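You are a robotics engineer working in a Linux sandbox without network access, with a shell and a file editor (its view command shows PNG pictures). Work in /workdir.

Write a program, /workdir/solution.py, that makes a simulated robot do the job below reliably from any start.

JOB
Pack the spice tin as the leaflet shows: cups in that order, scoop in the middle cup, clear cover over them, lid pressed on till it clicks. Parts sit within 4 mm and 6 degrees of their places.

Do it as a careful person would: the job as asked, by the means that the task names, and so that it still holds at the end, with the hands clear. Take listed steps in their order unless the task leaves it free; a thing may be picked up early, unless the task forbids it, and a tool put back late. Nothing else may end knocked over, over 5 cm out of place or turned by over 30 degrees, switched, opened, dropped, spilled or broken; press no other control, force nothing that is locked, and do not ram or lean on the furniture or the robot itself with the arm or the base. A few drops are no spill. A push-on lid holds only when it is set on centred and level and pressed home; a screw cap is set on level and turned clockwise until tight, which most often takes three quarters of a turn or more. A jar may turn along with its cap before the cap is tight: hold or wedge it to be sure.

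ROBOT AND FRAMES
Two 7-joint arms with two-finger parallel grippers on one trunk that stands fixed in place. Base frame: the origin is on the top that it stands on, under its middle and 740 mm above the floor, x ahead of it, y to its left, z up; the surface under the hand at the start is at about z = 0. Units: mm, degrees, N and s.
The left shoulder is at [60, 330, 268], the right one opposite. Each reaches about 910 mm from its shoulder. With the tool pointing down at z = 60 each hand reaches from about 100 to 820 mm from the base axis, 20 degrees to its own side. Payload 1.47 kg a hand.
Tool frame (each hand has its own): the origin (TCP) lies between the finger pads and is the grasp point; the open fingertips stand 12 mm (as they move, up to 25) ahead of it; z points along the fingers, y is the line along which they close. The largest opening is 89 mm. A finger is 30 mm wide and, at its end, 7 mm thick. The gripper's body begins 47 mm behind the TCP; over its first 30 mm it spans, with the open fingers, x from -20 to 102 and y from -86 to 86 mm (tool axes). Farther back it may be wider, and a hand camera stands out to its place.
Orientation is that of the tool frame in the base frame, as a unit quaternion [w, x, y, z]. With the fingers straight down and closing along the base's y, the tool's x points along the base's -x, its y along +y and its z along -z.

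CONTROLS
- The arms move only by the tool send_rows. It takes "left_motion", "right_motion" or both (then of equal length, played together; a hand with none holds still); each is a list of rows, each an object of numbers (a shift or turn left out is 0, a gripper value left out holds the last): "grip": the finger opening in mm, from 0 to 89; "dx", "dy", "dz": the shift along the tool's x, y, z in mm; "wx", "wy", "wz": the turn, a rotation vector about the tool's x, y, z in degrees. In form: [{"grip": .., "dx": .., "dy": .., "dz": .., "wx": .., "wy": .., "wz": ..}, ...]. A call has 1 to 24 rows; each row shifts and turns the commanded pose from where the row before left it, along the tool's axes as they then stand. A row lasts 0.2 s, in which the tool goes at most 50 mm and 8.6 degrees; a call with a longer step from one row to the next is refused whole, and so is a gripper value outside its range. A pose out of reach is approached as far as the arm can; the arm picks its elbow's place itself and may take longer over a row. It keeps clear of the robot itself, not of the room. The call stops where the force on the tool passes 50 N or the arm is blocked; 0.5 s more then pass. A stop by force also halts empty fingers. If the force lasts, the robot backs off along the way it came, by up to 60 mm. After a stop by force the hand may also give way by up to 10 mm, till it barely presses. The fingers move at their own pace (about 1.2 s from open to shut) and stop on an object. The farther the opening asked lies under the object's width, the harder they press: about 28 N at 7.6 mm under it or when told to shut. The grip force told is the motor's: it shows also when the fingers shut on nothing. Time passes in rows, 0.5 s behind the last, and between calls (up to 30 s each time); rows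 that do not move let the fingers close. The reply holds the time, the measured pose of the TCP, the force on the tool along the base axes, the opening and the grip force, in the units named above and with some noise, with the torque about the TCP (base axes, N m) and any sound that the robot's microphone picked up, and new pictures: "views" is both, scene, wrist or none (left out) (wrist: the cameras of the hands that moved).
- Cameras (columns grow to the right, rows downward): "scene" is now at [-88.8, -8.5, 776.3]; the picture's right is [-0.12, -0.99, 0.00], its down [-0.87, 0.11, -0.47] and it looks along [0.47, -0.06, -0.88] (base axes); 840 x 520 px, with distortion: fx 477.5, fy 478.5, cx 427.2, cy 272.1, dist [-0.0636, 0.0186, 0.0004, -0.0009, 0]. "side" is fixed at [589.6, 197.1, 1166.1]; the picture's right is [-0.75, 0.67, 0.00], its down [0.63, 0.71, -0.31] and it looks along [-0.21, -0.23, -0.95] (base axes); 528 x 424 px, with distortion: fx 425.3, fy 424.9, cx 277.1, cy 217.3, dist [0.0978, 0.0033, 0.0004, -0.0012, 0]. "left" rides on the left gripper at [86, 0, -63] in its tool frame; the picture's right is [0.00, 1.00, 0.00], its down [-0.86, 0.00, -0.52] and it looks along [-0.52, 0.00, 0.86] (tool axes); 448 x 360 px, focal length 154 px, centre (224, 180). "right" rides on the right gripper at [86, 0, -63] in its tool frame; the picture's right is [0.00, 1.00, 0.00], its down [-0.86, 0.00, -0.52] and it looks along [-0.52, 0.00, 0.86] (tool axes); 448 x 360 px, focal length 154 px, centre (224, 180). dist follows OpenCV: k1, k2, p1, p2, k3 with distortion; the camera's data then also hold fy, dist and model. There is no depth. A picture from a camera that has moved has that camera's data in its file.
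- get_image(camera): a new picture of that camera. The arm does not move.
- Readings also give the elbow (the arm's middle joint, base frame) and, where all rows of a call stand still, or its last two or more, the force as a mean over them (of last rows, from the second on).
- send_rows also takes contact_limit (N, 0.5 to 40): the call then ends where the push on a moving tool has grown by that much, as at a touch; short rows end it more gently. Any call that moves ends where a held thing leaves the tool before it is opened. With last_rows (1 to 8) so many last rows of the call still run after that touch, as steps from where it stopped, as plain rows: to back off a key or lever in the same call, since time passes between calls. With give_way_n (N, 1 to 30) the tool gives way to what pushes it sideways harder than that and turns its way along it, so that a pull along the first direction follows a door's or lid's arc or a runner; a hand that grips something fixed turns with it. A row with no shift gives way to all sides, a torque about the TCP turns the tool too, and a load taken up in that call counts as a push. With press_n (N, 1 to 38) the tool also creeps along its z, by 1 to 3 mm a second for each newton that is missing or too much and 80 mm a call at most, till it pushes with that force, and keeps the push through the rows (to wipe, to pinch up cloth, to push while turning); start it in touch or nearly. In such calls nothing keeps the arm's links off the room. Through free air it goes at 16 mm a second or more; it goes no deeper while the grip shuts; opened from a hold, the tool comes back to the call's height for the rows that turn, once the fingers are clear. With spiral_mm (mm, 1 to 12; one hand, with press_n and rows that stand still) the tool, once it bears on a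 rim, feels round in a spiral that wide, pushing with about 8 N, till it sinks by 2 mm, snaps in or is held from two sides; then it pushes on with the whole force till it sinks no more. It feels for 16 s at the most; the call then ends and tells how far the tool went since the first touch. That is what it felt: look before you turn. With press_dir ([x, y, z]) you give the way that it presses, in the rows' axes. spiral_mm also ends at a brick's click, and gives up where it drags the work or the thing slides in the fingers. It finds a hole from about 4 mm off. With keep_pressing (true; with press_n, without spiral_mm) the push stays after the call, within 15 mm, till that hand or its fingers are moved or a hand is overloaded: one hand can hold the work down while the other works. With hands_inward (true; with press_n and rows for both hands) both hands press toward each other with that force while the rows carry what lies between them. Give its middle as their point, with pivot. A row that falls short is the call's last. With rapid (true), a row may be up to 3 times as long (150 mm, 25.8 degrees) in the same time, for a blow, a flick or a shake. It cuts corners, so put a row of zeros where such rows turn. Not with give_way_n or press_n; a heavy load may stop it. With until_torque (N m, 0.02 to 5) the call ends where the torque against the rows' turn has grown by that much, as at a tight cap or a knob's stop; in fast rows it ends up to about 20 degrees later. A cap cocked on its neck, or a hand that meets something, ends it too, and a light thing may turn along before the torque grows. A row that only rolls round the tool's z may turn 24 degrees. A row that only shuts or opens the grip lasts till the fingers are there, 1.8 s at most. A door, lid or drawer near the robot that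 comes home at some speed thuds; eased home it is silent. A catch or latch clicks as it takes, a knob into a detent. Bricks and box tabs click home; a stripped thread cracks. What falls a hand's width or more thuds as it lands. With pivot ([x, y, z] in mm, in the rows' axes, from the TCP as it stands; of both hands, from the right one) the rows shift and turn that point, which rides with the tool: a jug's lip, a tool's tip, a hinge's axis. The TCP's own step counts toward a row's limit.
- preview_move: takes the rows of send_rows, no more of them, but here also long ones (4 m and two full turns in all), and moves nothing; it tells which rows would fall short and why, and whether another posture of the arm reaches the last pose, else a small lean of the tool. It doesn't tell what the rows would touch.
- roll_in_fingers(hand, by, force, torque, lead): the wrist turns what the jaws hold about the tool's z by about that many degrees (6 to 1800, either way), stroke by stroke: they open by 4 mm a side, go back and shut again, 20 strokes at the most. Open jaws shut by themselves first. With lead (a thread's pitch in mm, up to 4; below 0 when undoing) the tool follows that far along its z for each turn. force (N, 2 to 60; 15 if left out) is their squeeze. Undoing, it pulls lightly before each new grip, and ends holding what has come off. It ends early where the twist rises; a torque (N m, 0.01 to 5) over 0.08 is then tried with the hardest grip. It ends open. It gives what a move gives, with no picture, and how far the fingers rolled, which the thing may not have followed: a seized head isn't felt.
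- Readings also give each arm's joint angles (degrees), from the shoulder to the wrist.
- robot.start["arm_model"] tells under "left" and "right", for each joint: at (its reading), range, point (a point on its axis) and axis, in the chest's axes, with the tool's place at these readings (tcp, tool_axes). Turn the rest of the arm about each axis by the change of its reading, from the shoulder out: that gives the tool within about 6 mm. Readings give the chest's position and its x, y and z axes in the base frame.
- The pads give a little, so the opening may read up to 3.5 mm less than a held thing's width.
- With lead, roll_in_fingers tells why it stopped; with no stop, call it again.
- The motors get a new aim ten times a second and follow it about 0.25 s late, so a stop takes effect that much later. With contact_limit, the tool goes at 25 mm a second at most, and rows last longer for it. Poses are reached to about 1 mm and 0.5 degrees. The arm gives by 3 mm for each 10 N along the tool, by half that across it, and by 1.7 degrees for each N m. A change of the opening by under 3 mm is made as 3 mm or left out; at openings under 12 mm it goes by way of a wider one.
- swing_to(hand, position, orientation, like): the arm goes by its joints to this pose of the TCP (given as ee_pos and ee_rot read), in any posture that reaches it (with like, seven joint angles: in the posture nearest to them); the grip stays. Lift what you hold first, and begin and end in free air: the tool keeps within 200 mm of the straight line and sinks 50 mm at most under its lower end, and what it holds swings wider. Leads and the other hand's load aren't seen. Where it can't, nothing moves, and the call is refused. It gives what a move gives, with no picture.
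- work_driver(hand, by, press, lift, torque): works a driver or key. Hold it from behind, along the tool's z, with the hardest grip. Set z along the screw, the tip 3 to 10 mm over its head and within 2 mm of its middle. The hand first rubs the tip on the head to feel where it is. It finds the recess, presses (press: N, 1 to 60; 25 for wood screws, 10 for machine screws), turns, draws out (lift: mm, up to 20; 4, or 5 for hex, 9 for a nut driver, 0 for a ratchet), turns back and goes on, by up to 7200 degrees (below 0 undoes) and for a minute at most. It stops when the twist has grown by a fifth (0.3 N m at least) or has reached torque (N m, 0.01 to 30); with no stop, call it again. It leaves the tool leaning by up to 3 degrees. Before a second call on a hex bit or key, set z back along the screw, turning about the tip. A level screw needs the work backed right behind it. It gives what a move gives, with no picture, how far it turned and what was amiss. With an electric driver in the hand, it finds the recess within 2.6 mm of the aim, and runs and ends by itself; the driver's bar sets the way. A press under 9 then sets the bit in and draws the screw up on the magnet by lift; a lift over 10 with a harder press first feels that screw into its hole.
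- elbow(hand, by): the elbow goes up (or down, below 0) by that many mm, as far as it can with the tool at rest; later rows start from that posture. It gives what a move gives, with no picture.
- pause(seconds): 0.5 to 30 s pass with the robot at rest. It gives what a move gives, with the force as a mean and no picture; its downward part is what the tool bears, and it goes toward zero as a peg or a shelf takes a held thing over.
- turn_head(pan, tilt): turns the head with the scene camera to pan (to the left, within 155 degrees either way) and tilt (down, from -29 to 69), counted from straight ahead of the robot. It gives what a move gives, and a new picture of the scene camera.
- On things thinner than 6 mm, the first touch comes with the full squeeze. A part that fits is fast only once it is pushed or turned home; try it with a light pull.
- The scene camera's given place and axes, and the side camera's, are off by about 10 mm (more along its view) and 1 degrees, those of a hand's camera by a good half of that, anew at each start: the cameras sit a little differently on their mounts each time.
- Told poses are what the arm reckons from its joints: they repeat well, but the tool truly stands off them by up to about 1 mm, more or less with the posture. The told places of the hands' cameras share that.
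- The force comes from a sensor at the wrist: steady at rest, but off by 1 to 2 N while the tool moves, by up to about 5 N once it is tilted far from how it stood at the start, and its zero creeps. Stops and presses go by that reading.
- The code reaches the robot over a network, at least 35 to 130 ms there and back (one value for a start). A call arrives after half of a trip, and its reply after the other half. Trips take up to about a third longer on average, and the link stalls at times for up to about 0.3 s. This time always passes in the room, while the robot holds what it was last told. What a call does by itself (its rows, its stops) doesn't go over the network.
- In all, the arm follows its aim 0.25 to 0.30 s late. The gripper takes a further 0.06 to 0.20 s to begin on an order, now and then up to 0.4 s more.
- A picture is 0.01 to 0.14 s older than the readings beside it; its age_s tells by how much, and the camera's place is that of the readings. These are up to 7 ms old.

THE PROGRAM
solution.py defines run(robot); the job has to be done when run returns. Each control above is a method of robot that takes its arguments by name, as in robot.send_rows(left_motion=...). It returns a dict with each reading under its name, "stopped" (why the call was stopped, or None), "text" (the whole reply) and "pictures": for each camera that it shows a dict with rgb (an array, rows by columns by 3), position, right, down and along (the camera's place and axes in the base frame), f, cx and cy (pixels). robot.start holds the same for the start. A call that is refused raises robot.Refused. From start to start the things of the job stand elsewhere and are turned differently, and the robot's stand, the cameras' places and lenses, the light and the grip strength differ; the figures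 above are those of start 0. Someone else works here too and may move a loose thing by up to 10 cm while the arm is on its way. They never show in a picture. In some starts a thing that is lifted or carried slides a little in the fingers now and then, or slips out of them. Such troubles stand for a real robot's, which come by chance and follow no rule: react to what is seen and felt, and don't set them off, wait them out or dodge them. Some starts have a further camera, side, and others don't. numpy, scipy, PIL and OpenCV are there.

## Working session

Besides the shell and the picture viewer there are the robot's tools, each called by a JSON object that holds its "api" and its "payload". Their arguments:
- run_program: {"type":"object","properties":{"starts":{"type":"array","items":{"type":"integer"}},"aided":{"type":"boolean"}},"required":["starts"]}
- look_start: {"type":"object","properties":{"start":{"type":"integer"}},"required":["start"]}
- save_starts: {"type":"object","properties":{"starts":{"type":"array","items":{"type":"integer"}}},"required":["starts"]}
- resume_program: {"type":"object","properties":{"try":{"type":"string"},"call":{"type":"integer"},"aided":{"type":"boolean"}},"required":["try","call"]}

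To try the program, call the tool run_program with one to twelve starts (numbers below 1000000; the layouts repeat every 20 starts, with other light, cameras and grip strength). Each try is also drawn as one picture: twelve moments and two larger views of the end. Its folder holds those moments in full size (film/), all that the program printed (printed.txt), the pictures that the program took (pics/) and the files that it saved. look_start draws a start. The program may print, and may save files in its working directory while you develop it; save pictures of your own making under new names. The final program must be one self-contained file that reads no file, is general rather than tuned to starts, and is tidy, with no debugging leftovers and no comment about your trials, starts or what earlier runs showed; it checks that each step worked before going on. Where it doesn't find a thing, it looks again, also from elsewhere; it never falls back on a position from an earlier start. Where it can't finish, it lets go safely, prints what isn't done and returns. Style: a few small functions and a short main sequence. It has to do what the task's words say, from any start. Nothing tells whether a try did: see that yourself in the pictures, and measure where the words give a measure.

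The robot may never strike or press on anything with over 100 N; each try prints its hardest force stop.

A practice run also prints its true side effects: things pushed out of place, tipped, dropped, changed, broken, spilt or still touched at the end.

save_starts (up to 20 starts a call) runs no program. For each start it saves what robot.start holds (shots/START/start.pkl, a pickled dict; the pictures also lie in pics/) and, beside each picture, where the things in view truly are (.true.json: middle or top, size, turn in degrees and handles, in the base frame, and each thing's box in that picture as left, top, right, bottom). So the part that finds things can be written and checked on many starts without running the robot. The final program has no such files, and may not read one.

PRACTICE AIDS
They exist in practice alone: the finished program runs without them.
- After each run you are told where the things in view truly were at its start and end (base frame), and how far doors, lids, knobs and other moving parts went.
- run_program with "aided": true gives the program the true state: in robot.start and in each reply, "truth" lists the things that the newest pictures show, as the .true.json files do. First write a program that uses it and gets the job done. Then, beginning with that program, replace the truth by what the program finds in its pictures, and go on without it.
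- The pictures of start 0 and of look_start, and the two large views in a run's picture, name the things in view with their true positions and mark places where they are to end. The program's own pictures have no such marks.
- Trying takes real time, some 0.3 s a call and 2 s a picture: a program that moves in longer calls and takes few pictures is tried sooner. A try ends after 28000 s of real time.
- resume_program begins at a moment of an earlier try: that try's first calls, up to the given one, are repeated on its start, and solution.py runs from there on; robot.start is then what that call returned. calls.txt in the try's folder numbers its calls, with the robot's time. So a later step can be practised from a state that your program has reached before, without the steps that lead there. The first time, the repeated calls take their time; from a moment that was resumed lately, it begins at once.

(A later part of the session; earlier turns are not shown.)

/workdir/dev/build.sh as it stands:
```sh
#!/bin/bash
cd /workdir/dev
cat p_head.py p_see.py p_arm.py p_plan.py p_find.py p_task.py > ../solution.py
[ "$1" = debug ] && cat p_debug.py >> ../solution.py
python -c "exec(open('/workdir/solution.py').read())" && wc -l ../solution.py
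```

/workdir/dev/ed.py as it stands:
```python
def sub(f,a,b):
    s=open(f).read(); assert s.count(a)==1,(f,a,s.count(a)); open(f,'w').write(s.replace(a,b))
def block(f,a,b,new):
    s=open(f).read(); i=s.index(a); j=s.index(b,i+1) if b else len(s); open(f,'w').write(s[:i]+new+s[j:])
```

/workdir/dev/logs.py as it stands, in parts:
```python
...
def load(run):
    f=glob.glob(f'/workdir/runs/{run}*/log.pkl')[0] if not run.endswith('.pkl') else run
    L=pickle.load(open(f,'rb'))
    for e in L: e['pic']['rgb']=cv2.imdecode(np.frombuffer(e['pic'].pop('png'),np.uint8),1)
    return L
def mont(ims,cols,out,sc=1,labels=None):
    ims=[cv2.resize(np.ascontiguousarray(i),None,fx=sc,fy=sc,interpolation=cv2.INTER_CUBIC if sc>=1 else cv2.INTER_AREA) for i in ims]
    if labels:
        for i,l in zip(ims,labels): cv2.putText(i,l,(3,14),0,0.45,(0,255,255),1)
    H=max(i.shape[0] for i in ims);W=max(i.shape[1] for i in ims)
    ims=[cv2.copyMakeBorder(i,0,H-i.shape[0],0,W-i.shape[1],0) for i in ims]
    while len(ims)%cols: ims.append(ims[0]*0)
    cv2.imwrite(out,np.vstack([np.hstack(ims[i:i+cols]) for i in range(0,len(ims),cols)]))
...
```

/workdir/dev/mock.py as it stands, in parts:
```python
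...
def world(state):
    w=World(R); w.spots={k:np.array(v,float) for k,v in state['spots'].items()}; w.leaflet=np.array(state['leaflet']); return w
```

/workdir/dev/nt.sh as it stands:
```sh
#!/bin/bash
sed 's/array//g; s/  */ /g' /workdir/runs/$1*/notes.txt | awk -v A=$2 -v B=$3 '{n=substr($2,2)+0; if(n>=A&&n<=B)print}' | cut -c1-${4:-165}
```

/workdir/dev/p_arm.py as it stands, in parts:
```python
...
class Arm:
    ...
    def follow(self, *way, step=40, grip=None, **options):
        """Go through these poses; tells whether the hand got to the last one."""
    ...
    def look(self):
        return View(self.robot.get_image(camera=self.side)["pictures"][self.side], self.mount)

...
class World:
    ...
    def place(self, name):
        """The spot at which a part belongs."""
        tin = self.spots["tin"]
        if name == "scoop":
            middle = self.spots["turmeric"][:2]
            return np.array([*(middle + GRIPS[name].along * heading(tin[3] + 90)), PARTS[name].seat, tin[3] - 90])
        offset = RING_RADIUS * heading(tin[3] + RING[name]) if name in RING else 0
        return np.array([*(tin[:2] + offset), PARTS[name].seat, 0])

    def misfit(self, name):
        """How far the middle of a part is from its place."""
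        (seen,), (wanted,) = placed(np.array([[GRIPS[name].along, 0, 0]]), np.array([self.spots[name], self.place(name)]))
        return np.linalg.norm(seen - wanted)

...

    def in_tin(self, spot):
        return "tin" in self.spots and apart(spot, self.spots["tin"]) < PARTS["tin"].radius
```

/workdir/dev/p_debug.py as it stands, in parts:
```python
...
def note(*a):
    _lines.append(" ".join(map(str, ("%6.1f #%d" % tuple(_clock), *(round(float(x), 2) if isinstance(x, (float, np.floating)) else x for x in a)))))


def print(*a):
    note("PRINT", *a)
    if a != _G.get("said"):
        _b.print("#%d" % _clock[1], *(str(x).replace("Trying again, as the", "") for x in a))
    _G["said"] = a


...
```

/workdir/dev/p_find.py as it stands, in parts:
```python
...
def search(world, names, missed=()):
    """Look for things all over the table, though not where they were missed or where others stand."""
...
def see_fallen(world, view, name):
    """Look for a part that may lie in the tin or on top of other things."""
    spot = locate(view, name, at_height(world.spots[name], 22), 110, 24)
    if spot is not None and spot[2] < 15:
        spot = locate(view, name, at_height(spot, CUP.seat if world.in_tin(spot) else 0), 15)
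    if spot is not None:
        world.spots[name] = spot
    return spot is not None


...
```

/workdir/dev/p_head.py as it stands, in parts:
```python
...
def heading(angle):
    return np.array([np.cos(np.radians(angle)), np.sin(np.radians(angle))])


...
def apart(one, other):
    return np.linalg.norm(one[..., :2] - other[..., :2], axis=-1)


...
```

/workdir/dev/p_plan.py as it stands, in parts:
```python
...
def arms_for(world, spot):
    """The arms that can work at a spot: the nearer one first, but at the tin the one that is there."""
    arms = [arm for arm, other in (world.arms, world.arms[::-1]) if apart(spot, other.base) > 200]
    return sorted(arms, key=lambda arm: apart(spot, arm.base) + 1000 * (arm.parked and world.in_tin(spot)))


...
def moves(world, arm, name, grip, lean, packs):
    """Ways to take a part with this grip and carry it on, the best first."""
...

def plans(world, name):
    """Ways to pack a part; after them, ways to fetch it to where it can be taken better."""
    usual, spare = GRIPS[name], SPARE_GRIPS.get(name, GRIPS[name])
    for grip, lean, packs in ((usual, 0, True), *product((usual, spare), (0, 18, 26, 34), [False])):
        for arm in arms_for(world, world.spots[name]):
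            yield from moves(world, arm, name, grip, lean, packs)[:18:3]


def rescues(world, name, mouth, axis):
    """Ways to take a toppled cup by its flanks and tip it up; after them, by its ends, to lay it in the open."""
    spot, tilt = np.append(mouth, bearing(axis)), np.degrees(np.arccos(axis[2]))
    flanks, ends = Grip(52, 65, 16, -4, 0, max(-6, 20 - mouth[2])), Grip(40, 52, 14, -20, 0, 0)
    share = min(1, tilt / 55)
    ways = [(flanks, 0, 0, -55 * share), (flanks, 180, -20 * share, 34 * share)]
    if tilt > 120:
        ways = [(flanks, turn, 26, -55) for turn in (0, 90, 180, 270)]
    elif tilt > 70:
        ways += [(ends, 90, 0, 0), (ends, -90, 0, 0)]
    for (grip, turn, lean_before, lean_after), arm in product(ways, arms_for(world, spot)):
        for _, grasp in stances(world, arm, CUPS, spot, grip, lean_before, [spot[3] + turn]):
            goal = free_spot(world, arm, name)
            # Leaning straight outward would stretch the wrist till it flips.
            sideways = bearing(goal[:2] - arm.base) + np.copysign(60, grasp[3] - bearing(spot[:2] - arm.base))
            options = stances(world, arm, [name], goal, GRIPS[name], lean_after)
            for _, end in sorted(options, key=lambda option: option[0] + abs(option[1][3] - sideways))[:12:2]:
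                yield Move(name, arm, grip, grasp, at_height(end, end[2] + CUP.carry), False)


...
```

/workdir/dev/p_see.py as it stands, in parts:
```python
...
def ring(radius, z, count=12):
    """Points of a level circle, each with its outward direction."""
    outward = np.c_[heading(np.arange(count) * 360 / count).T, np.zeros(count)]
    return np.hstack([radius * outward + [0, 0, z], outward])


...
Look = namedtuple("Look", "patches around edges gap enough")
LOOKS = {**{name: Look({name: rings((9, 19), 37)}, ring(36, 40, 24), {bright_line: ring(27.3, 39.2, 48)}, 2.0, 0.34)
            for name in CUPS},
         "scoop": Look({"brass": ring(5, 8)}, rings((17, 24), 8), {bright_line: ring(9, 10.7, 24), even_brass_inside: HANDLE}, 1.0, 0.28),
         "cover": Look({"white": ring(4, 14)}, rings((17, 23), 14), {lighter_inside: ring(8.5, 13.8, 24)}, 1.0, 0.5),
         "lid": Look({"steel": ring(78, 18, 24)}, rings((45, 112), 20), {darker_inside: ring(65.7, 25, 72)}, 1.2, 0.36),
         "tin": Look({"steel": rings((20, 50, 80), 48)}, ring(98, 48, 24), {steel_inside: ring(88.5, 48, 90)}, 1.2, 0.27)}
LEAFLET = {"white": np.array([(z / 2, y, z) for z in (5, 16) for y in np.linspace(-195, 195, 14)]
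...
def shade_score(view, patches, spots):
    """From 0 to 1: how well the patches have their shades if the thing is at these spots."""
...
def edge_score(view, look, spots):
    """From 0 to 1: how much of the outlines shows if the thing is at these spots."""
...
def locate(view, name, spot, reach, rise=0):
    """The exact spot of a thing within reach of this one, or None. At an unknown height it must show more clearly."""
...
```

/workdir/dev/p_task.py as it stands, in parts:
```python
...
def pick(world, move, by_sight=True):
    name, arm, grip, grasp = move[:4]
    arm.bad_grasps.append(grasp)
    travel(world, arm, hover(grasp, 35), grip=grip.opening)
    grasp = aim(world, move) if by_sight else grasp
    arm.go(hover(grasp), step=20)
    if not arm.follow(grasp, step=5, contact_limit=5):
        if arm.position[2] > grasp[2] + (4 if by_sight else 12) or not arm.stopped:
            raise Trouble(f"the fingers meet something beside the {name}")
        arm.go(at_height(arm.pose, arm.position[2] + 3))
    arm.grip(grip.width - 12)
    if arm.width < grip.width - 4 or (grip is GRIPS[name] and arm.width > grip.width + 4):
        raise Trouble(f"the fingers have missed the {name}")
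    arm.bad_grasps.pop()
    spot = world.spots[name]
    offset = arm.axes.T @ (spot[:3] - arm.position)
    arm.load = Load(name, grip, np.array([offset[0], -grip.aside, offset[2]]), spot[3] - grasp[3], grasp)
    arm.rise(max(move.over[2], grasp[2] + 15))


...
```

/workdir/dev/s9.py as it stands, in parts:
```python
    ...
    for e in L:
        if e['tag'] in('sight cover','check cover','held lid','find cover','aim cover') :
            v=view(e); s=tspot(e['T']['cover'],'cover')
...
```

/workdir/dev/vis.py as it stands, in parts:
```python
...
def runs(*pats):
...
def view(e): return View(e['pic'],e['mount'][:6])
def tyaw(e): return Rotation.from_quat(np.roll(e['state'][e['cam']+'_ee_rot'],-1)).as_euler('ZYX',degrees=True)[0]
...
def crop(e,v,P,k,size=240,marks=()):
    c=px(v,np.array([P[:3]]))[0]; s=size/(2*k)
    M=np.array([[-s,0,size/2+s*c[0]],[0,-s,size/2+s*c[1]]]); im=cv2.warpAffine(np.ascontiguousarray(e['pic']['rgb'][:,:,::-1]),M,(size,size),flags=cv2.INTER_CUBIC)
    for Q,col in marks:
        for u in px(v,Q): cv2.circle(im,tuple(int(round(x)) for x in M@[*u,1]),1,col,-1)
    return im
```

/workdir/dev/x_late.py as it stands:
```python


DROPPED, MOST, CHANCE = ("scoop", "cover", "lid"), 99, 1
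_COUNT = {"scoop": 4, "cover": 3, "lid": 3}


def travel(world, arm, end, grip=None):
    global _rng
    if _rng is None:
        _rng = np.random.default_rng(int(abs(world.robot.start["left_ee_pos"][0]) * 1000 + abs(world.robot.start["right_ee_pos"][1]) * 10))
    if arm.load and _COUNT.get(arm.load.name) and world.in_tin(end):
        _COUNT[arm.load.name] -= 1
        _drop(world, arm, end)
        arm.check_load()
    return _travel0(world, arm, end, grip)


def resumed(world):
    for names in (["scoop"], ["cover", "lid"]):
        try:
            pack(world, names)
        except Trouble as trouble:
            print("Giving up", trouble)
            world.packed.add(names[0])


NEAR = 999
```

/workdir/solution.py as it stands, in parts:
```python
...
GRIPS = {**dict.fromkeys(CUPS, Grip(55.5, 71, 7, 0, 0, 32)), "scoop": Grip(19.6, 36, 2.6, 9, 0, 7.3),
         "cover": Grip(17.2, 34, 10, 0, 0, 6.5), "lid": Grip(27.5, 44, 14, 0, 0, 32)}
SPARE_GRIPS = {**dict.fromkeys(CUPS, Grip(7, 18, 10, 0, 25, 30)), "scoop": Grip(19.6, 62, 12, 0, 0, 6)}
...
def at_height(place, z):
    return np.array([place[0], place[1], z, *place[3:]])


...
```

```bash
cd /workdir/dev; python - <<'E'
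from vis import *
ims=[];lab=[]
for r,cs in (('049*',(171,182,186,188)),('050*',(897,903,951,957))):
    for b,L in runs(r):
        for e in L:
            if e['call'] in cs: ims.append(e['pic']['rgb'][::-1,::-1,::-1]); lab.append('%s %d'%(b[:3],e['call']))
for r in ('049*','050*'):
    for b,L in runs(r):
        for e in [e for e in L if e['tag']=='find scoop' and e['T']['scoop']['tilt']>8][:6:3]:
            ims.append(crop(e,view(e),np.array(e['T']['scoop']['centre']),50,360)); lab.append('%s %d'%(b[:3],e['call']))
mont(ims,4,'/workdir/view/a.png',0.9,lab)
E
../dev/nt.sh 050_start75 890 946
```

```text
1548.8 #891 PRINT Trying again, as the cover has left the fingers.
1551.0 #893 grip 14.3 14.4
1552.6 #894 follow left [292.9 249.1 120. 75. -0.4] miss [0.1 0.3 0.4] 14.4
1553.8 #896 follow left [293. 249.5 137.3 75. 0. ] miss [ 0.2 -0.1 0.5] 86.4
1553.8 #897 FALLEN cover True [321.1 303.8 28. 0. ] [320. 301. -1. 0.] 17
1553.8 #897 sight cover True [321.1 303.8 28. 0. ] err [ 1.1 2.8 29. 0. ] tilt 17
1553.8 #898 PLAN cover left 17.2 [321.1 303.8 59.5 75. 0. ] [243.4 150.1 89.5 75. 0. ] packs
1556.0 #900 follow left [321.1 303.8 119.5 75. 0. ] miss [ 0.1 -0.1 -0.6] 34.0
1556.0 #901 sight cover True [322.1 305.5 28. 0. ] err [ 2.1 4.5 29. 0. ] tilt 17
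1557.2 #902 follow left [322.1 305.5 84.5 75. 0. ] miss [-0.5 -0.3 0.1] 34.0
1557.2 #903 sight cover True [322.3 306. 28. 0. ] err [ 2.3 5. 29. 0. ] tilt 17
1558.3 #904 follow left [322.3 306. 84.5 75. 0. ] miss [ 0.2 0.5 -0.1] 34.0
1560.0 #905 follow left [322.3 306. 59.5 75. 0. ] miss [ 0.6 -0.6 0.1] 34.0
1561.4 #906 grip 5.2 17.6
1562.6 #907 follow left [322.3 306. 89.5 75. 0. ] miss [-1. 0.4 0.4] 17.6
1564.8 #909 grip 5.2 4.8
1565.8 #911 PRINT Trying again, as the cover has left the fingers.
1568.0 #913 grip 14.8 14.8
1569.6 #914 follow left [296.3 253.7 120. 75.2 0.3] miss [ 0. 0. -0.5] 14.8
1570.8 #916 follow left [296.6 253.8 137.3 75.2 0. ] miss [-0. 0.1 -0.2] 83.2
1570.8 #917 FALLEN cover True [315.4 286. 32.2 0.2] [313. 282. 0. 0.] 19
1570.8 #917 sight cover True [315.4 286. 32.2 0.2] err [ 2.4 4. 32.2 0. ] tilt 19
1570.8 #918 PLAN cover left 17.2 [315.4 286. 63.7 75.2 0. ] [243.4 150.1 89.5 75. 0. ] packs
1573.0 #920 follow left [315.4 286. 123.7 75.2 0. ] miss [ 0.4 -0. 0.2] 34.4
1573.0 #921 sight cover True [315.7 287.3 32.2 0.2] err [ 2.7 5.3 32.2 0. ] tilt 19
1574.3 #922 follow left [315.7 287.3 88.7 75.2 0. ] miss [-0. -0.2 0.4] 34.4
1574.3 #923 sight cover True [315.6 288. 32.2 0.2] err [ 2.6 6. 32.2 0. ] tilt 19
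1575.3 #924 follow left [315.6 288. 88.7 75.2 0. ] miss [ 0.5 0.3 -0.3] 34.4
1577.1 #925 follow left [315.6 288. 63.7 75.2 0. ] miss [-0.3 -0.1 -0.4] 34.4
1578.5 #926 grip 5.2 17.6
1579.7 #927 follow left [315.6 288. 89.5 75.2 0. ] miss [ 0. -0. 0.5] 17.6
1581.7 #929 follow left [243.4 150.1 89.5 75. 0. ] miss [-0.4 0.1 -0.2] 17.6
1581.7 #930 tin tin (([1.1, 1.6, 0. , 0. ]), ([0.6, 0.4, 0. , 0. ])) 0
1582.8 #931 follow left [244. 150.5 89.5 75. 0. ] miss [ 0.1 -0. -0.6] 17.6
1582.8 #932 tin tin (([1.2, 1.4, 0. , 0. ]), ([ 0.1, -0.1, 0. , 0. ])) 0
1585.3 #934 follow left [244.1 150.5 70.1 75. 0. ] FAILED miss [ 0.3 0.2 15.5] 17.6
1585.3 #934 lower cover 39 54.48 [0.5, 0.3, -1.0] [-0.05, 0.06, 0.0]
1585.3 #934 PRINT Trying again, as the cover does not go in.
1587.3 #936 follow left [244.4 150.7 89.1 74.9 0. ] miss [ 0. 0.1 -0.3] 17.6
1589.3 #938 follow left [315.6 288. 89.1 75.2 0. ] miss [ 0.2 0.4 -0. ] 17.6
1593.7 #940 follow left [315.6 288. 26.1 75.2 0. ] FAILED miss [-0.1 -0.3 37.3] 17.6
1593.7 #940 lower cover -5 32.28 [0.0, 1.0, 0.1] [-0.09, 0.06, -0.01]
1594.9 #941 grip 27.6 27.6
1597.7 #943 follow left [315.5 287.7 110. 75.5 0.5] miss [-0.1 -0.4 -0.4] 27.6
1599.3 #945 follow left [244.2 150.4 137.3 75.5 0. ] miss [-0.6 -0.1 0.5] 88.1
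1599.3 #946 tin tin (([1.4, 1.1, 0. , 0. ]), ([ 0.3, -0.3, 0. , 0. ])) 0
```

View /workdir/view/a.png

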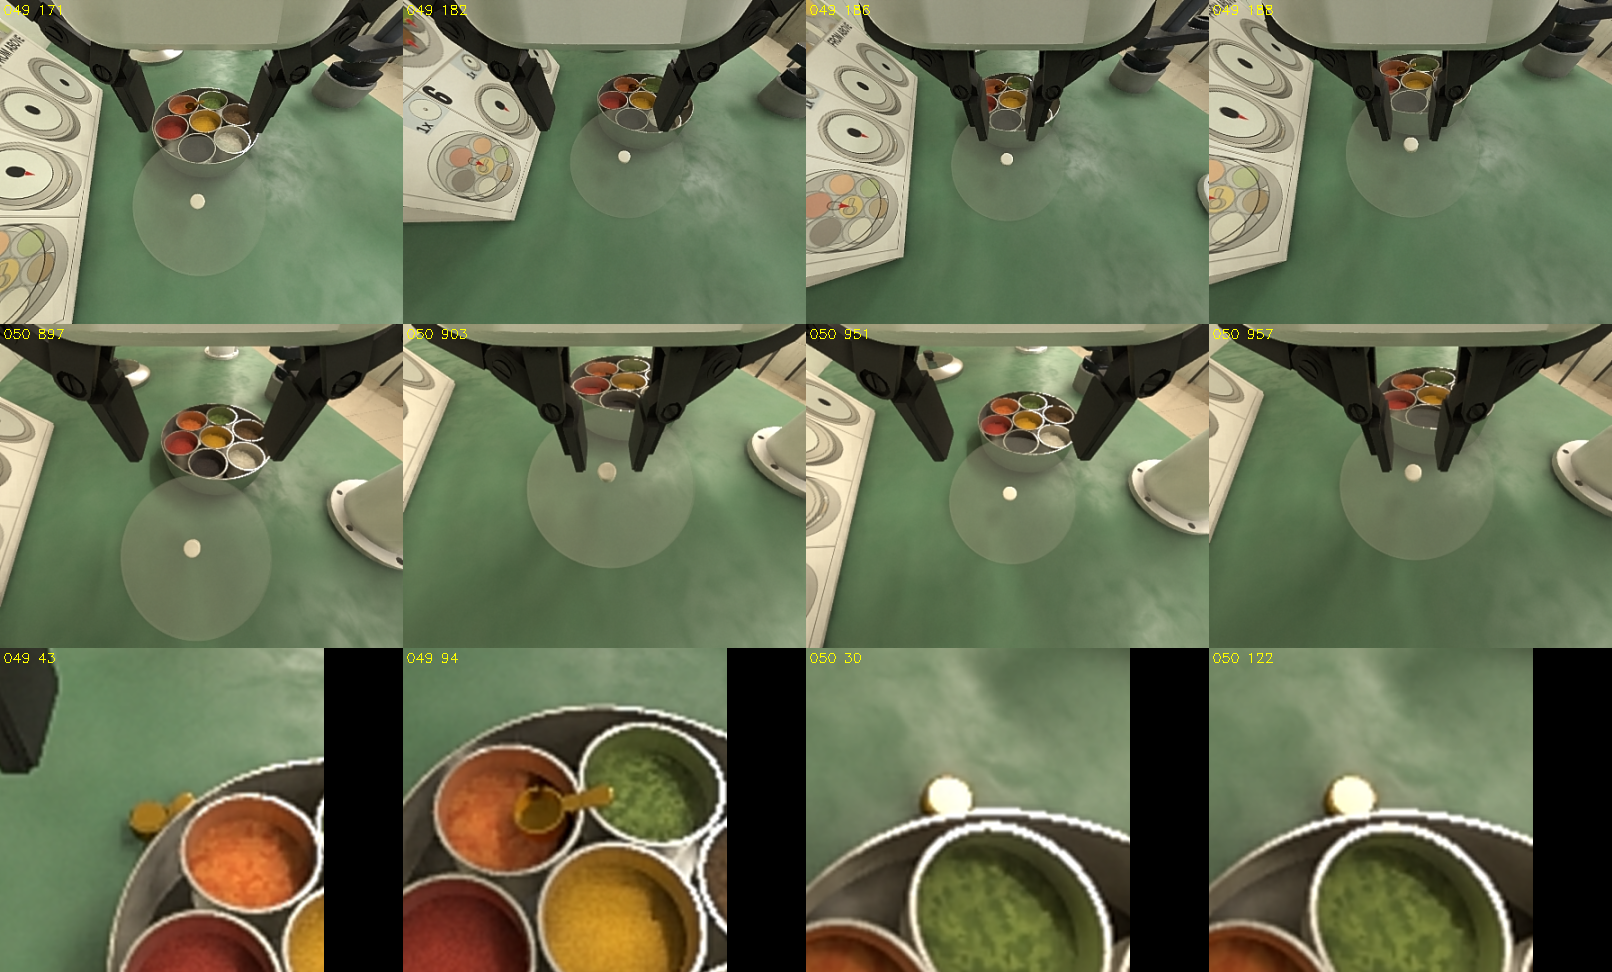

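```bash
cd /workdir/dev; cat > s36.py <<'E'
from vis import *
import re
for d in sorted(glob.glob('/workdir/runs/0*/notes.txt')):
    b=d.split('/')[-2]
    if b[:3] in('032','033','034','035','036','037','038','049','050') or b<'013': continue
    lines=open(d).read().split('\n')
    ev=[(int(l.split()[1][1:]),re.search(r'the (\w+) has left',l).group(1)) for l in lines if 'has left the fingers' in l]
    if not ev: continue
    (_,L),=runs(b)
    for c,n in ev:
        e=[e for e in L if e['call']>c and NAMES[n] in e['truth']]
        st=[l for l in lines if 'STOPPED' in l and c-3<=int(l.split()[1][1:])<=c]
        fo=[l for l in lines if 'follow' in l and c-1<=int(l.split()[1][1:])<=c]
        p=[x for x in L if x['call']<c][-1]
        if not e: print(b,c,n,'unseen'); continue
        t=e[0]['T'][n]
        print(b,c,n,'from r %.0f'%apart(np.array(p['T'][n]['centre']),np.array(p['T']['tin']['centre'])),'to r %.0f'%apart(np.array(t['centre']),np.array(e[0]['T']['tin']['centre'])),'moved %.0f'%apart(np.array(t['centre']),np.array(p['T'][n]['centre'])),'z',t['foot_top_z'][0],'tilt',t.get('tilt'),re.search(r'row \d+',st[0]).group(0) if st else '')
E
python s36.py
```

```text
015_start20 259 chilli from r 240 to r 248 moved 13 z 0.0 tilt 0 row 1
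015_start20 299 turmeric from r 239 to r 230 moved 9 z 0.0 tilt 0 row 5
015_start38 297 lid from r 421 to r 420 moved 1 z 0.0 tilt 0 row 5
022_start40 136 cumin from r 230 to r 225 moved 9 z 0.0 tilt 0 row 5
022_start40 226 mustard from r 335 to r 361 moved 38 z 0.0 tilt 0 row 5
022_start40 390 lid from r 407 to r 308 moved 99 z 0.0 tilt 0 row 6
022_start48 133 cumin from r 174 to r 146 moved 131 z 0.0 tilt 0 row 7
022_start48 173 urad from r 344 to r 347 moved 3 z 0.0 tilt 0 row 5
022_start48 393 urad from r 350 to r 370 moved 21 z 0.0 tilt 0 row 5
022_start50 332 cover from r 442 to r 441 moved 3 z 0.0 tilt 0 row 5
022_start52 106 fennel from r 212 to r 225 moved 15 z 0.0 tilt 0 row 5
022_start53 83 fennel from r 237 to r 237 moved 3 z 0.0 tilt 0 row 5
022_start53 101 fennel from r 237 to r 60 moved 280 z -1.0 tilt 84 row 18Traceback (most recent call last):
  File "/workdir/dev/s36.py", line 7, in <module>
    ev=[(int(l.split()[1][1:]),re.search(r'the (\w+) has left',l).group(1)) for l in lines if 'has left the fingers' in l]
         ~~~^^^^^^^^^^^^^^^^^^
ValueError: invalid literal for int() with base 10: 'rouble(f"the'
```

```bash
cd /workdir/dev; sed -i "s/if 'has left the fingers' in l\]/if 'has left the fingers' in l and 'PRINT' in l]/" s36.py; python s36.py | tail -n +14
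```

```text
029_start55 191 mustard from r 177 to r 188 moved 23 z 0.0 tilt 0 row 5
029_start56 83 lentil from r 213 to r 165 moved 48 z 0.0 tilt 0 row 5
029_start56 375 lid from r 439 to r 438 moved 1 z 0.0 tilt 0 row 6
029_start57 234 chilli from r 251 to r 241 moved 13 z 0.0 tilt 0 row 5
029_start58 357 lid from r 421 to r 345 moved 77 z 0.0 tilt 0 row 5
029_start62 156 urad from r 190 to r 197 moved 11 z 0.0 tilt 0 row 5
030_start66 175 urad from r 292 to r 186 moved 116 z 0.0 tilt 0 row 7
030_start66 240 chilli from r 469 to r 483 moved 14 z 0.0 tilt 0 row 5
030_start67 180 mustard from r 389 to r 299 moved 119 z 0.0 tilt 0 row 5
030_start67 272 turmeric from r 169 to r 132 moved 37 z -8.0 tilt 84 row 6
048_start82 103 fennel from r 233 to r 156 moved 85 z 0.0 tilt 0 row 6
048_start82 304 chilli from r 339 to r 342 moved 3 z 0.0 tilt 0 row 5
048_start85 254 turmeric from r 211 to r 224 moved 13 z 0.0 tilt 0 row 5
```

```bash
cd /workdir/dev; python - <<'E'
from ed import *
block('p_plan.py','def plans(','def rescues','''def plans(world, name):
    """Ways to pack a part; after them, ways to fetch it to where it can be taken better."""
    usual, spare = GRIPS[name], SPARE_GRIPS.get(name, GRIPS[name])
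    for grip, lean, packs in ((usual, 0, not world.propped(name)), *product((usual, spare), (0, 18, 26, 34), [False])):
        for arm in arms_for(world, world.spots[name]):
            yield from moves(world, arm, name, grip, lean, packs)[:18:3]


''')
sub('p_arm.py','''    def in_tin(self, spot):''','''    def propped(self, name):
        """Whether a part rests on other things, where it may lean and its height is unsure."""
        return self.spots[name][2] > 10 and self.misfit(name) > 8

    def in_tin(self, spot):''')
sub('p_task.py','''    if not arm.follow(grasp, step=5, contact_limit=5):
        if arm.position[2] > grasp[2] + (4 if by_sight else 12) or not arm.stopped:
''','''    doubt = 12 * world.propped(name)
    if not arm.follow(at_height(grasp, grasp[2] - doubt), step=5, contact_limit=5):
        if arm.position[2] > grasp[2] + (4 + doubt if by_sight else 12) or not arm.stopped:
''')
sub('x_late.py','{"scoop": 4, "cover": 3, "lid": 3}','{"scoop": 0, "cover": 3, "lid": 4}')
sub('x_late.py','NEAR = 999','NEAR = 190')
E
./build.sh debug; cat x_res.py inject.py x_late.py >> ../solution.py
```

```text
1232 ../solution.py
```

{"api": "resume_program", "payload": {"try": "033_start69", "call": 448, "aided": true}}

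```text
start 69: the program ran to its end; ended at 1804 s after 1143 calls; force stops 0; side effects: none; picture: runs/051_start69/film.png
truly, at the start (base frame, mm): round spice tin middle [340.0, 50.0, 24.0], turned -90.0 degrees; turmeric cup middle [426.0, 199.0, 20.0], turned -13.0 degrees; chilli powder cup middle [197.0, 453.0, 20.0], turned -116.0 degrees; mustard seed cup middle [425.0, -161.0, 20.0], turned -137.0 degrees; urad dal cup middle [103.0, 76.0, 20.0], turned -132.0 degrees; cumin seed cup middle [189.0, -30.0, 20.0], turned -137.0 degrees; fennel seed cup middle [287.0, -124.0, 20.0], turned 17.0 degrees; red lentil cup middle [234.0, 193.0, 20.0], turned 153.0 degrees; brass spice scoop middle [414.0, -81.0, 6.0], turned 126.0 degrees; clear inner cover middle [461.0, 408.0, 8.0], turned -151.0 degrees; spice tin lid middle [400.0, -348.0, 24.0], turned -80.0 degrees; leaflet middle [639.0, 52.0, 133.0], turned -89.0 degrees
truly, at the end (base frame, mm): round spice tin middle [340.0, 50.0, 24.0], turned -90.0 degrees; turmeric cup middle [340.0, 50.0, 24.0], turned 23.0 degrees; chilli powder cup middle [398.0, 50.0, 24.0], turned 170.0 degrees; mustard seed cup middle [368.0, 102.0, 24.0], turned -138.0 degrees; urad dal cup middle [311.0, 99.0, 24.0], turned 171.0 degrees; cumin seed cup middle [282.0, 49.0, 24.0], turned -138.0 degrees; fennel seed cup middle [312.0, 0.0, 24.0], turned 16.0 degrees; red lentil cup middle [369.0, 0.0, 24.0], turned -162.0 degrees; brass spice scoop middle [340.0, 47.0, 36.0], turned -89.0 degrees; clear inner cover middle [340.0, 50.0, 52.0], turned -148.0 degrees; spice tin lid middle [355.0, -41.0, 54.0], turned -81.0 degrees
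DROP cover at r 162 -> r 175 away 40 z 8.0 tilt 0
#52  cover has left the fingers.
DROP cover at r 88 -> r 112 away 54 z 49.0 tilt 16
DROP cover at r 78 -> r 100 away 49 z 53.0 tilt 16
DROP lid at r 172 -> r 191 away 46 z 24.0 tilt 0
#214  lid has left the fingers.
DROP lid at r 71 -> r 92 away 43 z 54.0 tilt 20
#350  lid is nowhere to be seen.
#1142 Giving up the lid does not get to its place
#1143 BAD len 0.3, fen 0.8, cum 1.1, ura 0.8, mus 2.3, chi 0.5, tur 0.0, sco 3.0 +1deg, cov 0.0, lid 92.2 z-40 turn 0
END t 1804 cpu 73.9
```

{"api": "resume_program", "payload": {"try": "033_start75", "call": 432, "aided": true}}

```text
start 75: the program ran to its end; ended at 1744 s after 1067 calls; force stops 0; side effects: none; picture: runs/052_start75/film.png
truly, at the start (base frame, mm): round spice tin middle [243.0, 149.0, 24.0], turned 6.0 degrees; turmeric cup middle [473.0, -67.0, 20.0], turned -3.0 degrees; chilli powder cup middle [332.0, 302.0, 20.0], turned -2.0 degrees; mustard seed cup middle [191.0, -20.0, 20.0], turned -8.0 degrees; urad dal cup middle [409.0, 177.0, 20.0], turned 11.0 degrees; cumin seed cup middle [369.0, -61.0, 20.0], turned 87.0 degrees; fennel seed cup middle [448.0, 65.0, 20.0], turned -133.0 degrees; red lentil cup middle [165.0, 397.0, 20.0], turned 65.0 degrees; brass spice scoop middle [250.0, -190.0, 6.0], turned 19.0 degrees; clear inner cover middle [485.0, 630.0, 8.0], turned -30.0 degrees; spice tin lid middle [422.0, -222.0, 24.0], turned -79.0 degrees; leaflet middle [638.0, 189.0, 133.0], turned -86.0 degrees
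truly, at the end (base frame, mm): round spice tin middle [243.0, 149.0, 24.0], turned 6.0 degrees; turmeric cup middle [243.0, 151.0, 24.0], turned 10.0 degrees; chilli powder cup middle [301.0, 149.0, 24.0], turned -60.0 degrees; mustard seed cup middle [273.0, 199.0, 24.0], turned -9.0 degrees; urad dal cup middle [215.0, 201.0, 24.0], turned 12.0 degrees; cumin seed cup middle [185.0, 149.0, 24.0], turned -173.0 degrees; fennel seed cup middle [216.0, 99.0, 24.0], turned -133.0 degrees; red lentil cup middle [272.0, 99.0, 24.0], turned 64.0 degrees; brass spice scoop middle [243.0, 152.0, 36.0], turned -90.0 degrees; clear inner cover middle [244.0, 150.0, 52.0], turned -22.0 degrees; spice tin lid middle [316.0, -1.0, 48.0], turned -81.0 degrees
DROP cover at r 120 -> r 152 away 61 z 35.0 tilt 19
#52  cover has left the fingers.
DROP cover at r 82 -> r 112 away 56 z 50.0 tilt 16
DROP cover at r 132 -> r 149 away 42 z 35.0 tilt 19
DROP lid at r 147 -> r 167 away 49 z 48.0 tilt 16
#216  lid has left the fingers.
#314  lid is nowhere to be seen.
#1066 Giving up the lid does not get to its place
#1067 BAD len 0.3, fen 1.8, cum 0.5, ura 2.3, mus 1.3, chi 0.5, tur 2.0, sco 3.0 +0deg, cov 1.4, lid 166.8 z-46 turn 0
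END t 1744 cpu 88.4
```

```bash
cd /workdir/dev; cat > s37.py <<'E'
from vis import *
import pickle
D=[]
for b,L in runs('051*','052*'):
    E=[e for e in L if e['tag']=='find lid' and e['T']['lid']['tilt']>8 and 'spice tin lid' in e['truth']]
    print(b,[e['call'] for e in E]); D+=E[:6]
for b,L in runs('048_start8[345]'):
    D+=[e for e in L if e['tag'] in('find lid','aim lid')]
pickle.dump(D,open('/tmp/lid.pkl','wb'))
ims=[crop(e,view(e),np.array(e['T']['lid']['centre']),110,380) for e in D[:3]+D[6:9]+D[12:14]]
mont(ims,4,'/workdir/view/a.png',1)
print(len(D))
E
python s37.py; cat > s38.py <<'E'
from vis import *
for b,L in runs('033_start{69,70}*','048*','051*','052*','047*'):
    A=[e for e in L if e['tag'].startswith('align') and 15<e['state'][e['cam']+'_width']<24 and e['T']['scoop']['foot_top_z'][0]>45]
    if not A: continue
    a=A[-1]; nxt=[e for e in L if e['call']>a['call']][0]
    p=np.array(a['state'][a['cam']+'_ee_pos']); h=heading(tyaw(a))
    inh=np.array(a['T']['scoop']['centre'][:2])-p[:2]; cup=np.array(a['T']['turmeric']['centre'][:2])-p[:2]
    end=np.array(nxt['T']['scoop']['centre'][:2])-nxt['T']['turmeric']['centre'][:2]
    print(b,a['cam'][0],round(tyaw(a)),'in hand %.1f  cup from tcp %.1f  end %.1f side %.1f'%(inh@h,cup@h,end@h,end@heading(tyaw(a)+90)), 'cup-tin',np.subtract(nxt['T']['turmeric']['centre'],nxt['T']['tin']['centre'])[:2])
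E
python s38.py
```

```text
051_start69 [240, 276, 317, 356, 392, 428, 467, 503, 540, 579, 615, 656, 695, 731, 772, 811, 847, 883, 922, 958, 994, 1033, 1069, 1106]
052_start75 [229, 239, 281, 326, 336, 378, 423, 433, 469, 514, 524, 561, 606, 616, 658, 703, 713, 755, 800, 810, 847, 892, 902, 939, 984, 994, 1030]
24
048_start72 r 90 in hand 1.7  cup from tcp 0.7  end 1.0 side 0.0 cup-tin [-2. -1.]
048_start81 r 90 in hand 0.4  cup from tcp -0.6  end 2.0 side 0.0 cup-tin [1. 0.]
048_start83 r 90 in hand 0.6  cup from tcp 1.6  end -1.0 side 1.0 cup-tin [ 0. -2.]
048_start84 r 90 in hand -1.0  cup from tcp 2.0  end -2.0 side -1.0 cup-tin [-1.  1.]
048_start85 r 90 in hand 1.6  cup from tcp 2.6  end -1.0 side 2.0 cup-tin [ 0. -1.]
048_start87 r 90 in hand -0.3  cup from tcp -0.3  end -0.0 side 1.0 cup-tin [0. 0.]
048_start88 r 90 in hand 0.4  cup from tcp 0.4  end 1.0 side -1.0 cup-tin [1. 0.]
048_start89 r 90 in hand -0.5  cup from tcp 1.5  end -2.0 side 0.0 cup-tin [0. 0.]
048_start90 r 90 in hand -0.5  cup from tcp -0.5  end 0.0 side 0.0 cup-tin [0. 0.]
048_start91 r 90 in hand -0.5  cup from tcp 0.5  end 0.0 side 0.0 cup-tin [0. 0.]
051_start69 r 90 in hand -1.1  cup from tcp 0.9  end -3.0 side 1.0 cup-tin [0. 0.]
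052_start75 r -90 in hand -1.2  cup from tcp 0.8  end -1.0 side -0.0 cup-tin [0. 2.]
047_start69 r 90 in hand -1.4  cup from tcp 0.6  end -2.0 side -0.0 cup-tin [0. 0.]
```

View /workdir/view/a.png

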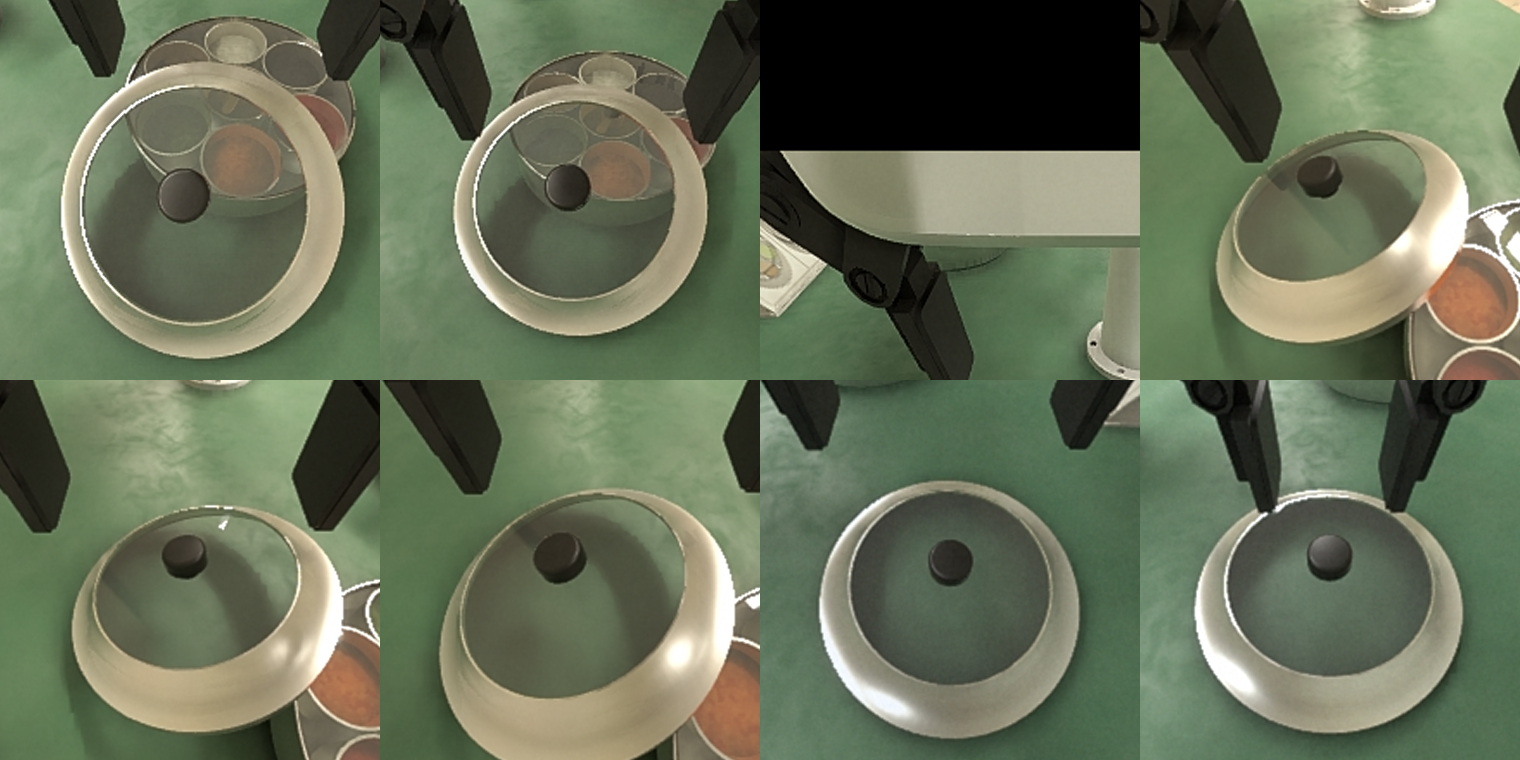

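```bash
cd /workdir/dev; cat > s39.py <<'E'
from vis import *
import pickle,time
D=pickle.load(open('/tmp/lid.pkl','rb'))
for b,L in runs('048_start8[34]'):
    D+=[e for e in L if e['tag'] in('find cover',)]
LOOKS['knob']=look=Look({"black": ring(7, 44)}, ring(20, 44), {darker_inside: ring(13.7, 42, 24)}, 1.5, 0)
for e in D:
    v=view(e); t=e['T']['lid']; s=np.array([*t['centre'][:2],t['centre'][2]-24,0])
    if e['tag']=='find cover': s=np.array([*e['T']['tin']['centre'][:2],0,0])
    t0=time.time(); r=locate(v,'knob',at_height(s+[30,-20,0,0],22),110,24)
    print(e['run'],e['call'],e['tag'],t['tilt'],s[2],None if r is None else ((r-s).round(),edge_score(v,look,r[None]),shade_score(v,look.patches,r[None])),round(time.time()-t0,1))
E
python s39.py | sed 's/array//g; s/, dtype=float32//g'
```

```text
051_start69 240 find lid 20 30.0 (([  4., -10.,  10.,   0.]), ([0.75]), ([0.9])) 0.4
051_start69 276 find lid 20 30.0 (([  8., -16.,  15.,   0.]), ([0.76]), ([0.73])) 0.4
051_start69 317 find lid 20 30.0 None 0.2
051_start69 356 find lid 20 30.0 (([  4., -10.,  11.,   0.]), ([0.75]), ([0.9])) 0.4
051_start69 392 find lid 20 30.0 (([  8., -16.,  16.,   0.]), ([0.76]), ([0.75])) 0.4
051_start69 428 find lid 20 30.0 (([  8.,  19., -25.,   0.]), ([0.5]), ([0.39])) 0.6
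052_start75 229 find lid 16 24.0 (([ 5., 12., 14.,  0.]), ([0.68]), ([0.71])) 0.3
052_start75 239 find lid 16 24.0 (([ 9.,  5., 12.,  0.]), ([0.73]), ([0.85])) 0.3
052_start75 281 find lid 16 24.0 (([4., 2., 7., 0.]), ([0.77]), ([0.73])) 0.3
052_start75 326 find lid 16 24.0 (([ 5., 11., 14.,  0.]), ([0.66]), ([0.66])) 0.4
052_start75 336 find lid 16 24.0 (([ 9.,  6., 12.,  0.]), ([0.72]), ([0.87])) 0.3
052_start75 378 find lid 16 24.0 (([4., 3., 8., 0.]), ([0.77]), ([0.76])) 0.3
048_start83 318 find lid 0 0.0 (([-2., -5., 10.,  0.]), ([0.78]), ([0.76])) 0.3
048_start83 322 aim lid 0 0.0 (([ 2., -4.,  0.,  0.]), ([0.57]), ([0.84])) 0.3
048_start83 324 aim lid 0 0.0 (([-1., -0., -8.,  0.]), ([0.55]), ([0.66])) 0.3
048_start83 345 find lid 0 39.0 (([  4., -10.,  14.,   0.]), ([0.79]), ([0.91])) 0.4
048_start84 381 find lid 0 0.0 (([-0., -6., 10.,  0.]), ([0.77]), ([0.61])) 0.3
048_start84 385 aim lid 0 0.0 (([ 6., -5.,  5.,  0.]), ([0.58]), ([0.82])) 0.3
048_start84 387 aim lid 0 0.0 (([ 4., -4., -0.,  0.]), ([0.53]), ([0.66])) 0.3
048_start84 408 find lid 0 39.0 (([ 8., -7., 13.,  0.]), ([0.75]), ([0.85])) 0.4
048_start85 393 find lid 0 0.0 (([-1., -8., 10.,  0.]), ([0.72]), ([0.83])) 0.3
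048_start85 397 aim lid 0 0.0 (([ 1., -6.,  4.,  0.]), ([0.55]), ([0.83])) 0.3
048_start85 399 aim lid 0 0.0 (([-1., -3., -5.,  0.]), ([0.57]), ([0.7])) 0.4
048_start85 420 find lid 0 39.0 (([ 2., -8., 13.,  0.]), ([0.66]), ([0.86])) 0.4
048_start83 286 find cover 0 0.0 None 0.2
048_start83 312 find cover 0 0.0 (([ -4., -82.,  -2.,   0.]), ([0.4]), ([0.71])) 0.4
048_start84 346 find cover 0 0.0 (([-60.,  29.,  21.,   0.]), ([0.51]), ([0.44])) 0.2
048_start84 374 find cover 0 0.0 (([-34.,  14.,  40.,   0.]), ([0.49]), ([0.5])) 0.4
```

```bash
cd /workdir/dev; sed -i 's/ring(13.7, 42, 24)}, 1.5/ring(14.7, 42, 24)}, 1.2/' s39.py; python s39.py | sed 's/array//g; s/, dtype=float32//g; s/  */ /g' | cut -c5-
```

```text
start69 240 find lid 20 30.0 (([ 1., -7., -3., 0.]), ([0.75]), ([0.92])) 0.4
start69 276 find lid 20 30.0 (([ 4., -10., 5., 0.]), ([0.69]), ([0.72])) 0.4
start69 317 find lid 20 30.0 None 0.2
start69 356 find lid 20 30.0 (([ 1., -7., -2., 0.]), ([0.75]), ([0.91])) 0.4
start69 392 find lid 20 30.0 (([ 5., -11., 6., 0.]), ([0.7]), ([0.75])) 0.4
start69 428 find lid 20 30.0 (([ 10., 24., -25., 0.]), ([0.46]), ([0.38])) 0.5
start75 229 find lid 16 24.0 (([4., 6., 7., 0.]), ([0.6]), ([0.73])) 0.3
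start75 239 find lid 16 24.0 (([6., 1., 4., 0.]), ([0.67]), ([0.88])) 0.3
start75 281 find lid 16 24.0 (([ 3., -3., -2., 0.]), ([0.75]), ([0.74])) 0.3
start75 326 find lid 16 24.0 (([ 2., -7., -5., 0.]), ([0.54]), ([0.77])) 0.3
start75 336 find lid 16 24.0 (([6., 1., 3., 0.]), ([0.64]), ([0.88])) 0.3
start75 378 find lid 16 24.0 (([ 3., -3., -2., 0.]), ([0.75]), ([0.75])) 0.3
start83 318 find lid 0 0.0 (([-1., 0., -2., 0.]), ([0.76]), ([0.75])) 0.3
start83 322 aim lid 0 0.0 (([-1., 1., -8., 0.]), ([0.55]), ([0.88])) 0.3
start83 324 aim lid 0 0.0 (([-2., 2., -9., 0.]), ([0.51]), ([0.71])) 0.3
start83 345 find lid 0 39.0 (([ 2., -7., 9., 0.]), ([0.75]), ([0.92])) 0.4
start84 381 find lid 0 0.0 (([ 1., -2., 0., 0.]), ([0.75]), ([0.62])) 0.3
start84 385 aim lid 0 0.0 (([ 2., -1., -5., 0.]), ([0.55]), ([0.86])) 0.3
start84 387 aim lid 0 0.0 (([-0., 1., -7., 0.]), ([0.53]), ([0.7])) 0.3
start84 408 find lid 0 39.0 (([-1., 1., -1., 0.]), ([0.72]), ([0.89])) 0.4
start85 393 find lid 0 0.0 (([-2., -4., 3., 0.]), ([0.67]), ([0.83])) 0.3
start85 397 aim lid 0 0.0 (([-2., -1., -6., 0.]), ([0.54]), ([0.87])) 0.3
start85 399 aim lid 0 0.0 (([-3., 1., -9., 0.]), ([0.53]), ([0.74])) 0.3
start85 420 find lid 0 39.0 (([-1., -1., 2., 0.]), ([0.67]), ([0.87])) 0.4
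start83 286 find cover 0 0.0 None 0.2
start83 312 find cover 0 0.0 (([-62., -22., 13., 0.]), ([0.38]), ([0.5])) 0.4
start84 346 find cover 0 0.0 (([-70., -24., 7., 0.]), ([0.46]), ([0.47])) 0.2
start84 374 find cover 0 0.0 (([-61., 42., 4., 0.]), ([0.43]), ([0.62])) 0.3
```

```bash
cd /workdir/dev; python - <<'E'
from ed import *
sub('p_see.py','''         "tin": Look(''','''         "knob": Look({"black": ring(7, 44)}, ring(20, 44), {darker_inside: ring(14.4, 42, 24)}, 1.2, 0.3),
         "tin": Look(''')
sub('p_find.py','''    """Look for a part that may lie in the tin or on top of other things."""
    spot = locate(view, name, at_height''','''    """Look for a part that may lie in the tin or lean on other things; a leaning lid is known by its knob."""
    spot = locate(view, "knob" if name == "lid" else name, at_height''')
sub('p_arm.py','middle = self.spots["turmeric"][:2]','middle = (tin + self.spots["turmeric"])[:2] / 2')
sub('p_debug.py','''round(float(x), 2) if''','''round(float(x), 2) if''')
E
./build.sh debug; cat x_res.py inject.py x_late.py | sed 's/"cover": 3, "lid": 4/"cover": 0, "lid": 4/' >> ../solution.py
```

```text
1233 ../solution.py
```

{"api": "resume_program", "payload": {"try": "033_start75", "call": 432, "aided": true}}

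```text
start 75: the program ran to its end; ended at 988 s after 389 calls; force stops 0; side effects: none; picture: runs/053_start75/film.png
truly, at the start (base frame, mm): round spice tin middle [243.0, 149.0, 24.0], turned 6.0 degrees; turmeric cup middle [473.0, -67.0, 20.0], turned -3.0 degrees; chilli powder cup middle [332.0, 302.0, 20.0], turned -2.0 degrees; mustard seed cup middle [191.0, -20.0, 20.0], turned -8.0 degrees; urad dal cup middle [409.0, 177.0, 20.0], turned 11.0 degrees; cumin seed cup middle [369.0, -61.0, 20.0], turned 87.0 degrees; fennel seed cup middle [448.0, 65.0, 20.0], turned -133.0 degrees; red lentil cup middle [165.0, 397.0, 20.0], turned 65.0 degrees; brass spice scoop middle [250.0, -190.0, 6.0], turned 19.0 degrees; clear inner cover middle [485.0, 630.0, 8.0], turned -30.0 degrees; spice tin lid middle [422.0, -222.0, 24.0], turned -79.0 degrees; leaflet middle [638.0, 189.0, 133.0], turned -86.0 degrees
truly, at the end (base frame, mm): round spice tin middle [244.0, 150.0, 24.0], turned 6.0 degrees; turmeric cup middle [244.0, 151.0, 24.0], turned 10.0 degrees; chilli powder cup middle [301.0, 149.0, 24.0], turned -60.0 degrees; mustard seed cup middle [273.0, 199.0, 24.0], turned -9.0 degrees; urad dal cup middle [215.0, 201.0, 24.0], turned 12.0 degrees; cumin seed cup middle [185.0, 150.0, 24.0], turned -173.0 degrees; fennel seed cup middle [216.0, 99.0, 24.0], turned -133.0 degrees; red lentil cup middle [272.0, 99.0, 24.0], turned 64.0 degrees; brass spice scoop middle [244.0, 151.0, 36.0], turned -90.0 degrees; clear inner cover middle [244.0, 150.0, 52.0], turned -27.0 degrees; spice tin lid middle [344.0, -57.0, 24.0], turned -77.0 degrees; leaflet middle [638.0, 189.0, 133.0], turned -86.0 degrees
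DROP lid at r 118 -> r 130 away 41 z 51.0 tilt 18
#86  lid has left the fingers.
#110  lid does not keep still.
DROP lid at r 87 -> r 106 away 48 z 53.0 tilt 19
#162  lid has left the fingers.
#228  lid does not keep still.
DROP lid at r 113 -> r 118 away 33 z 52.0 tilt 19
#283  lid has left the fingers.
DROP lid at r 144 -> r 166 away 50 z 48.0 tilt 16
#388 Giving up the lid does not get to its place
#389 BAD len 1.4, fen 1.4, cum 1.5, ura 1.2, mus 0.8, chi 1.1, tur 1.0, sco 1.0 +0deg, cov 0.0, lid 229.9 z-40 turn 0
END t 988 cpu 19.8
```

```bash
cd /workdir; dev/build.sh debug
```

```text
1233 ../solution.py
```

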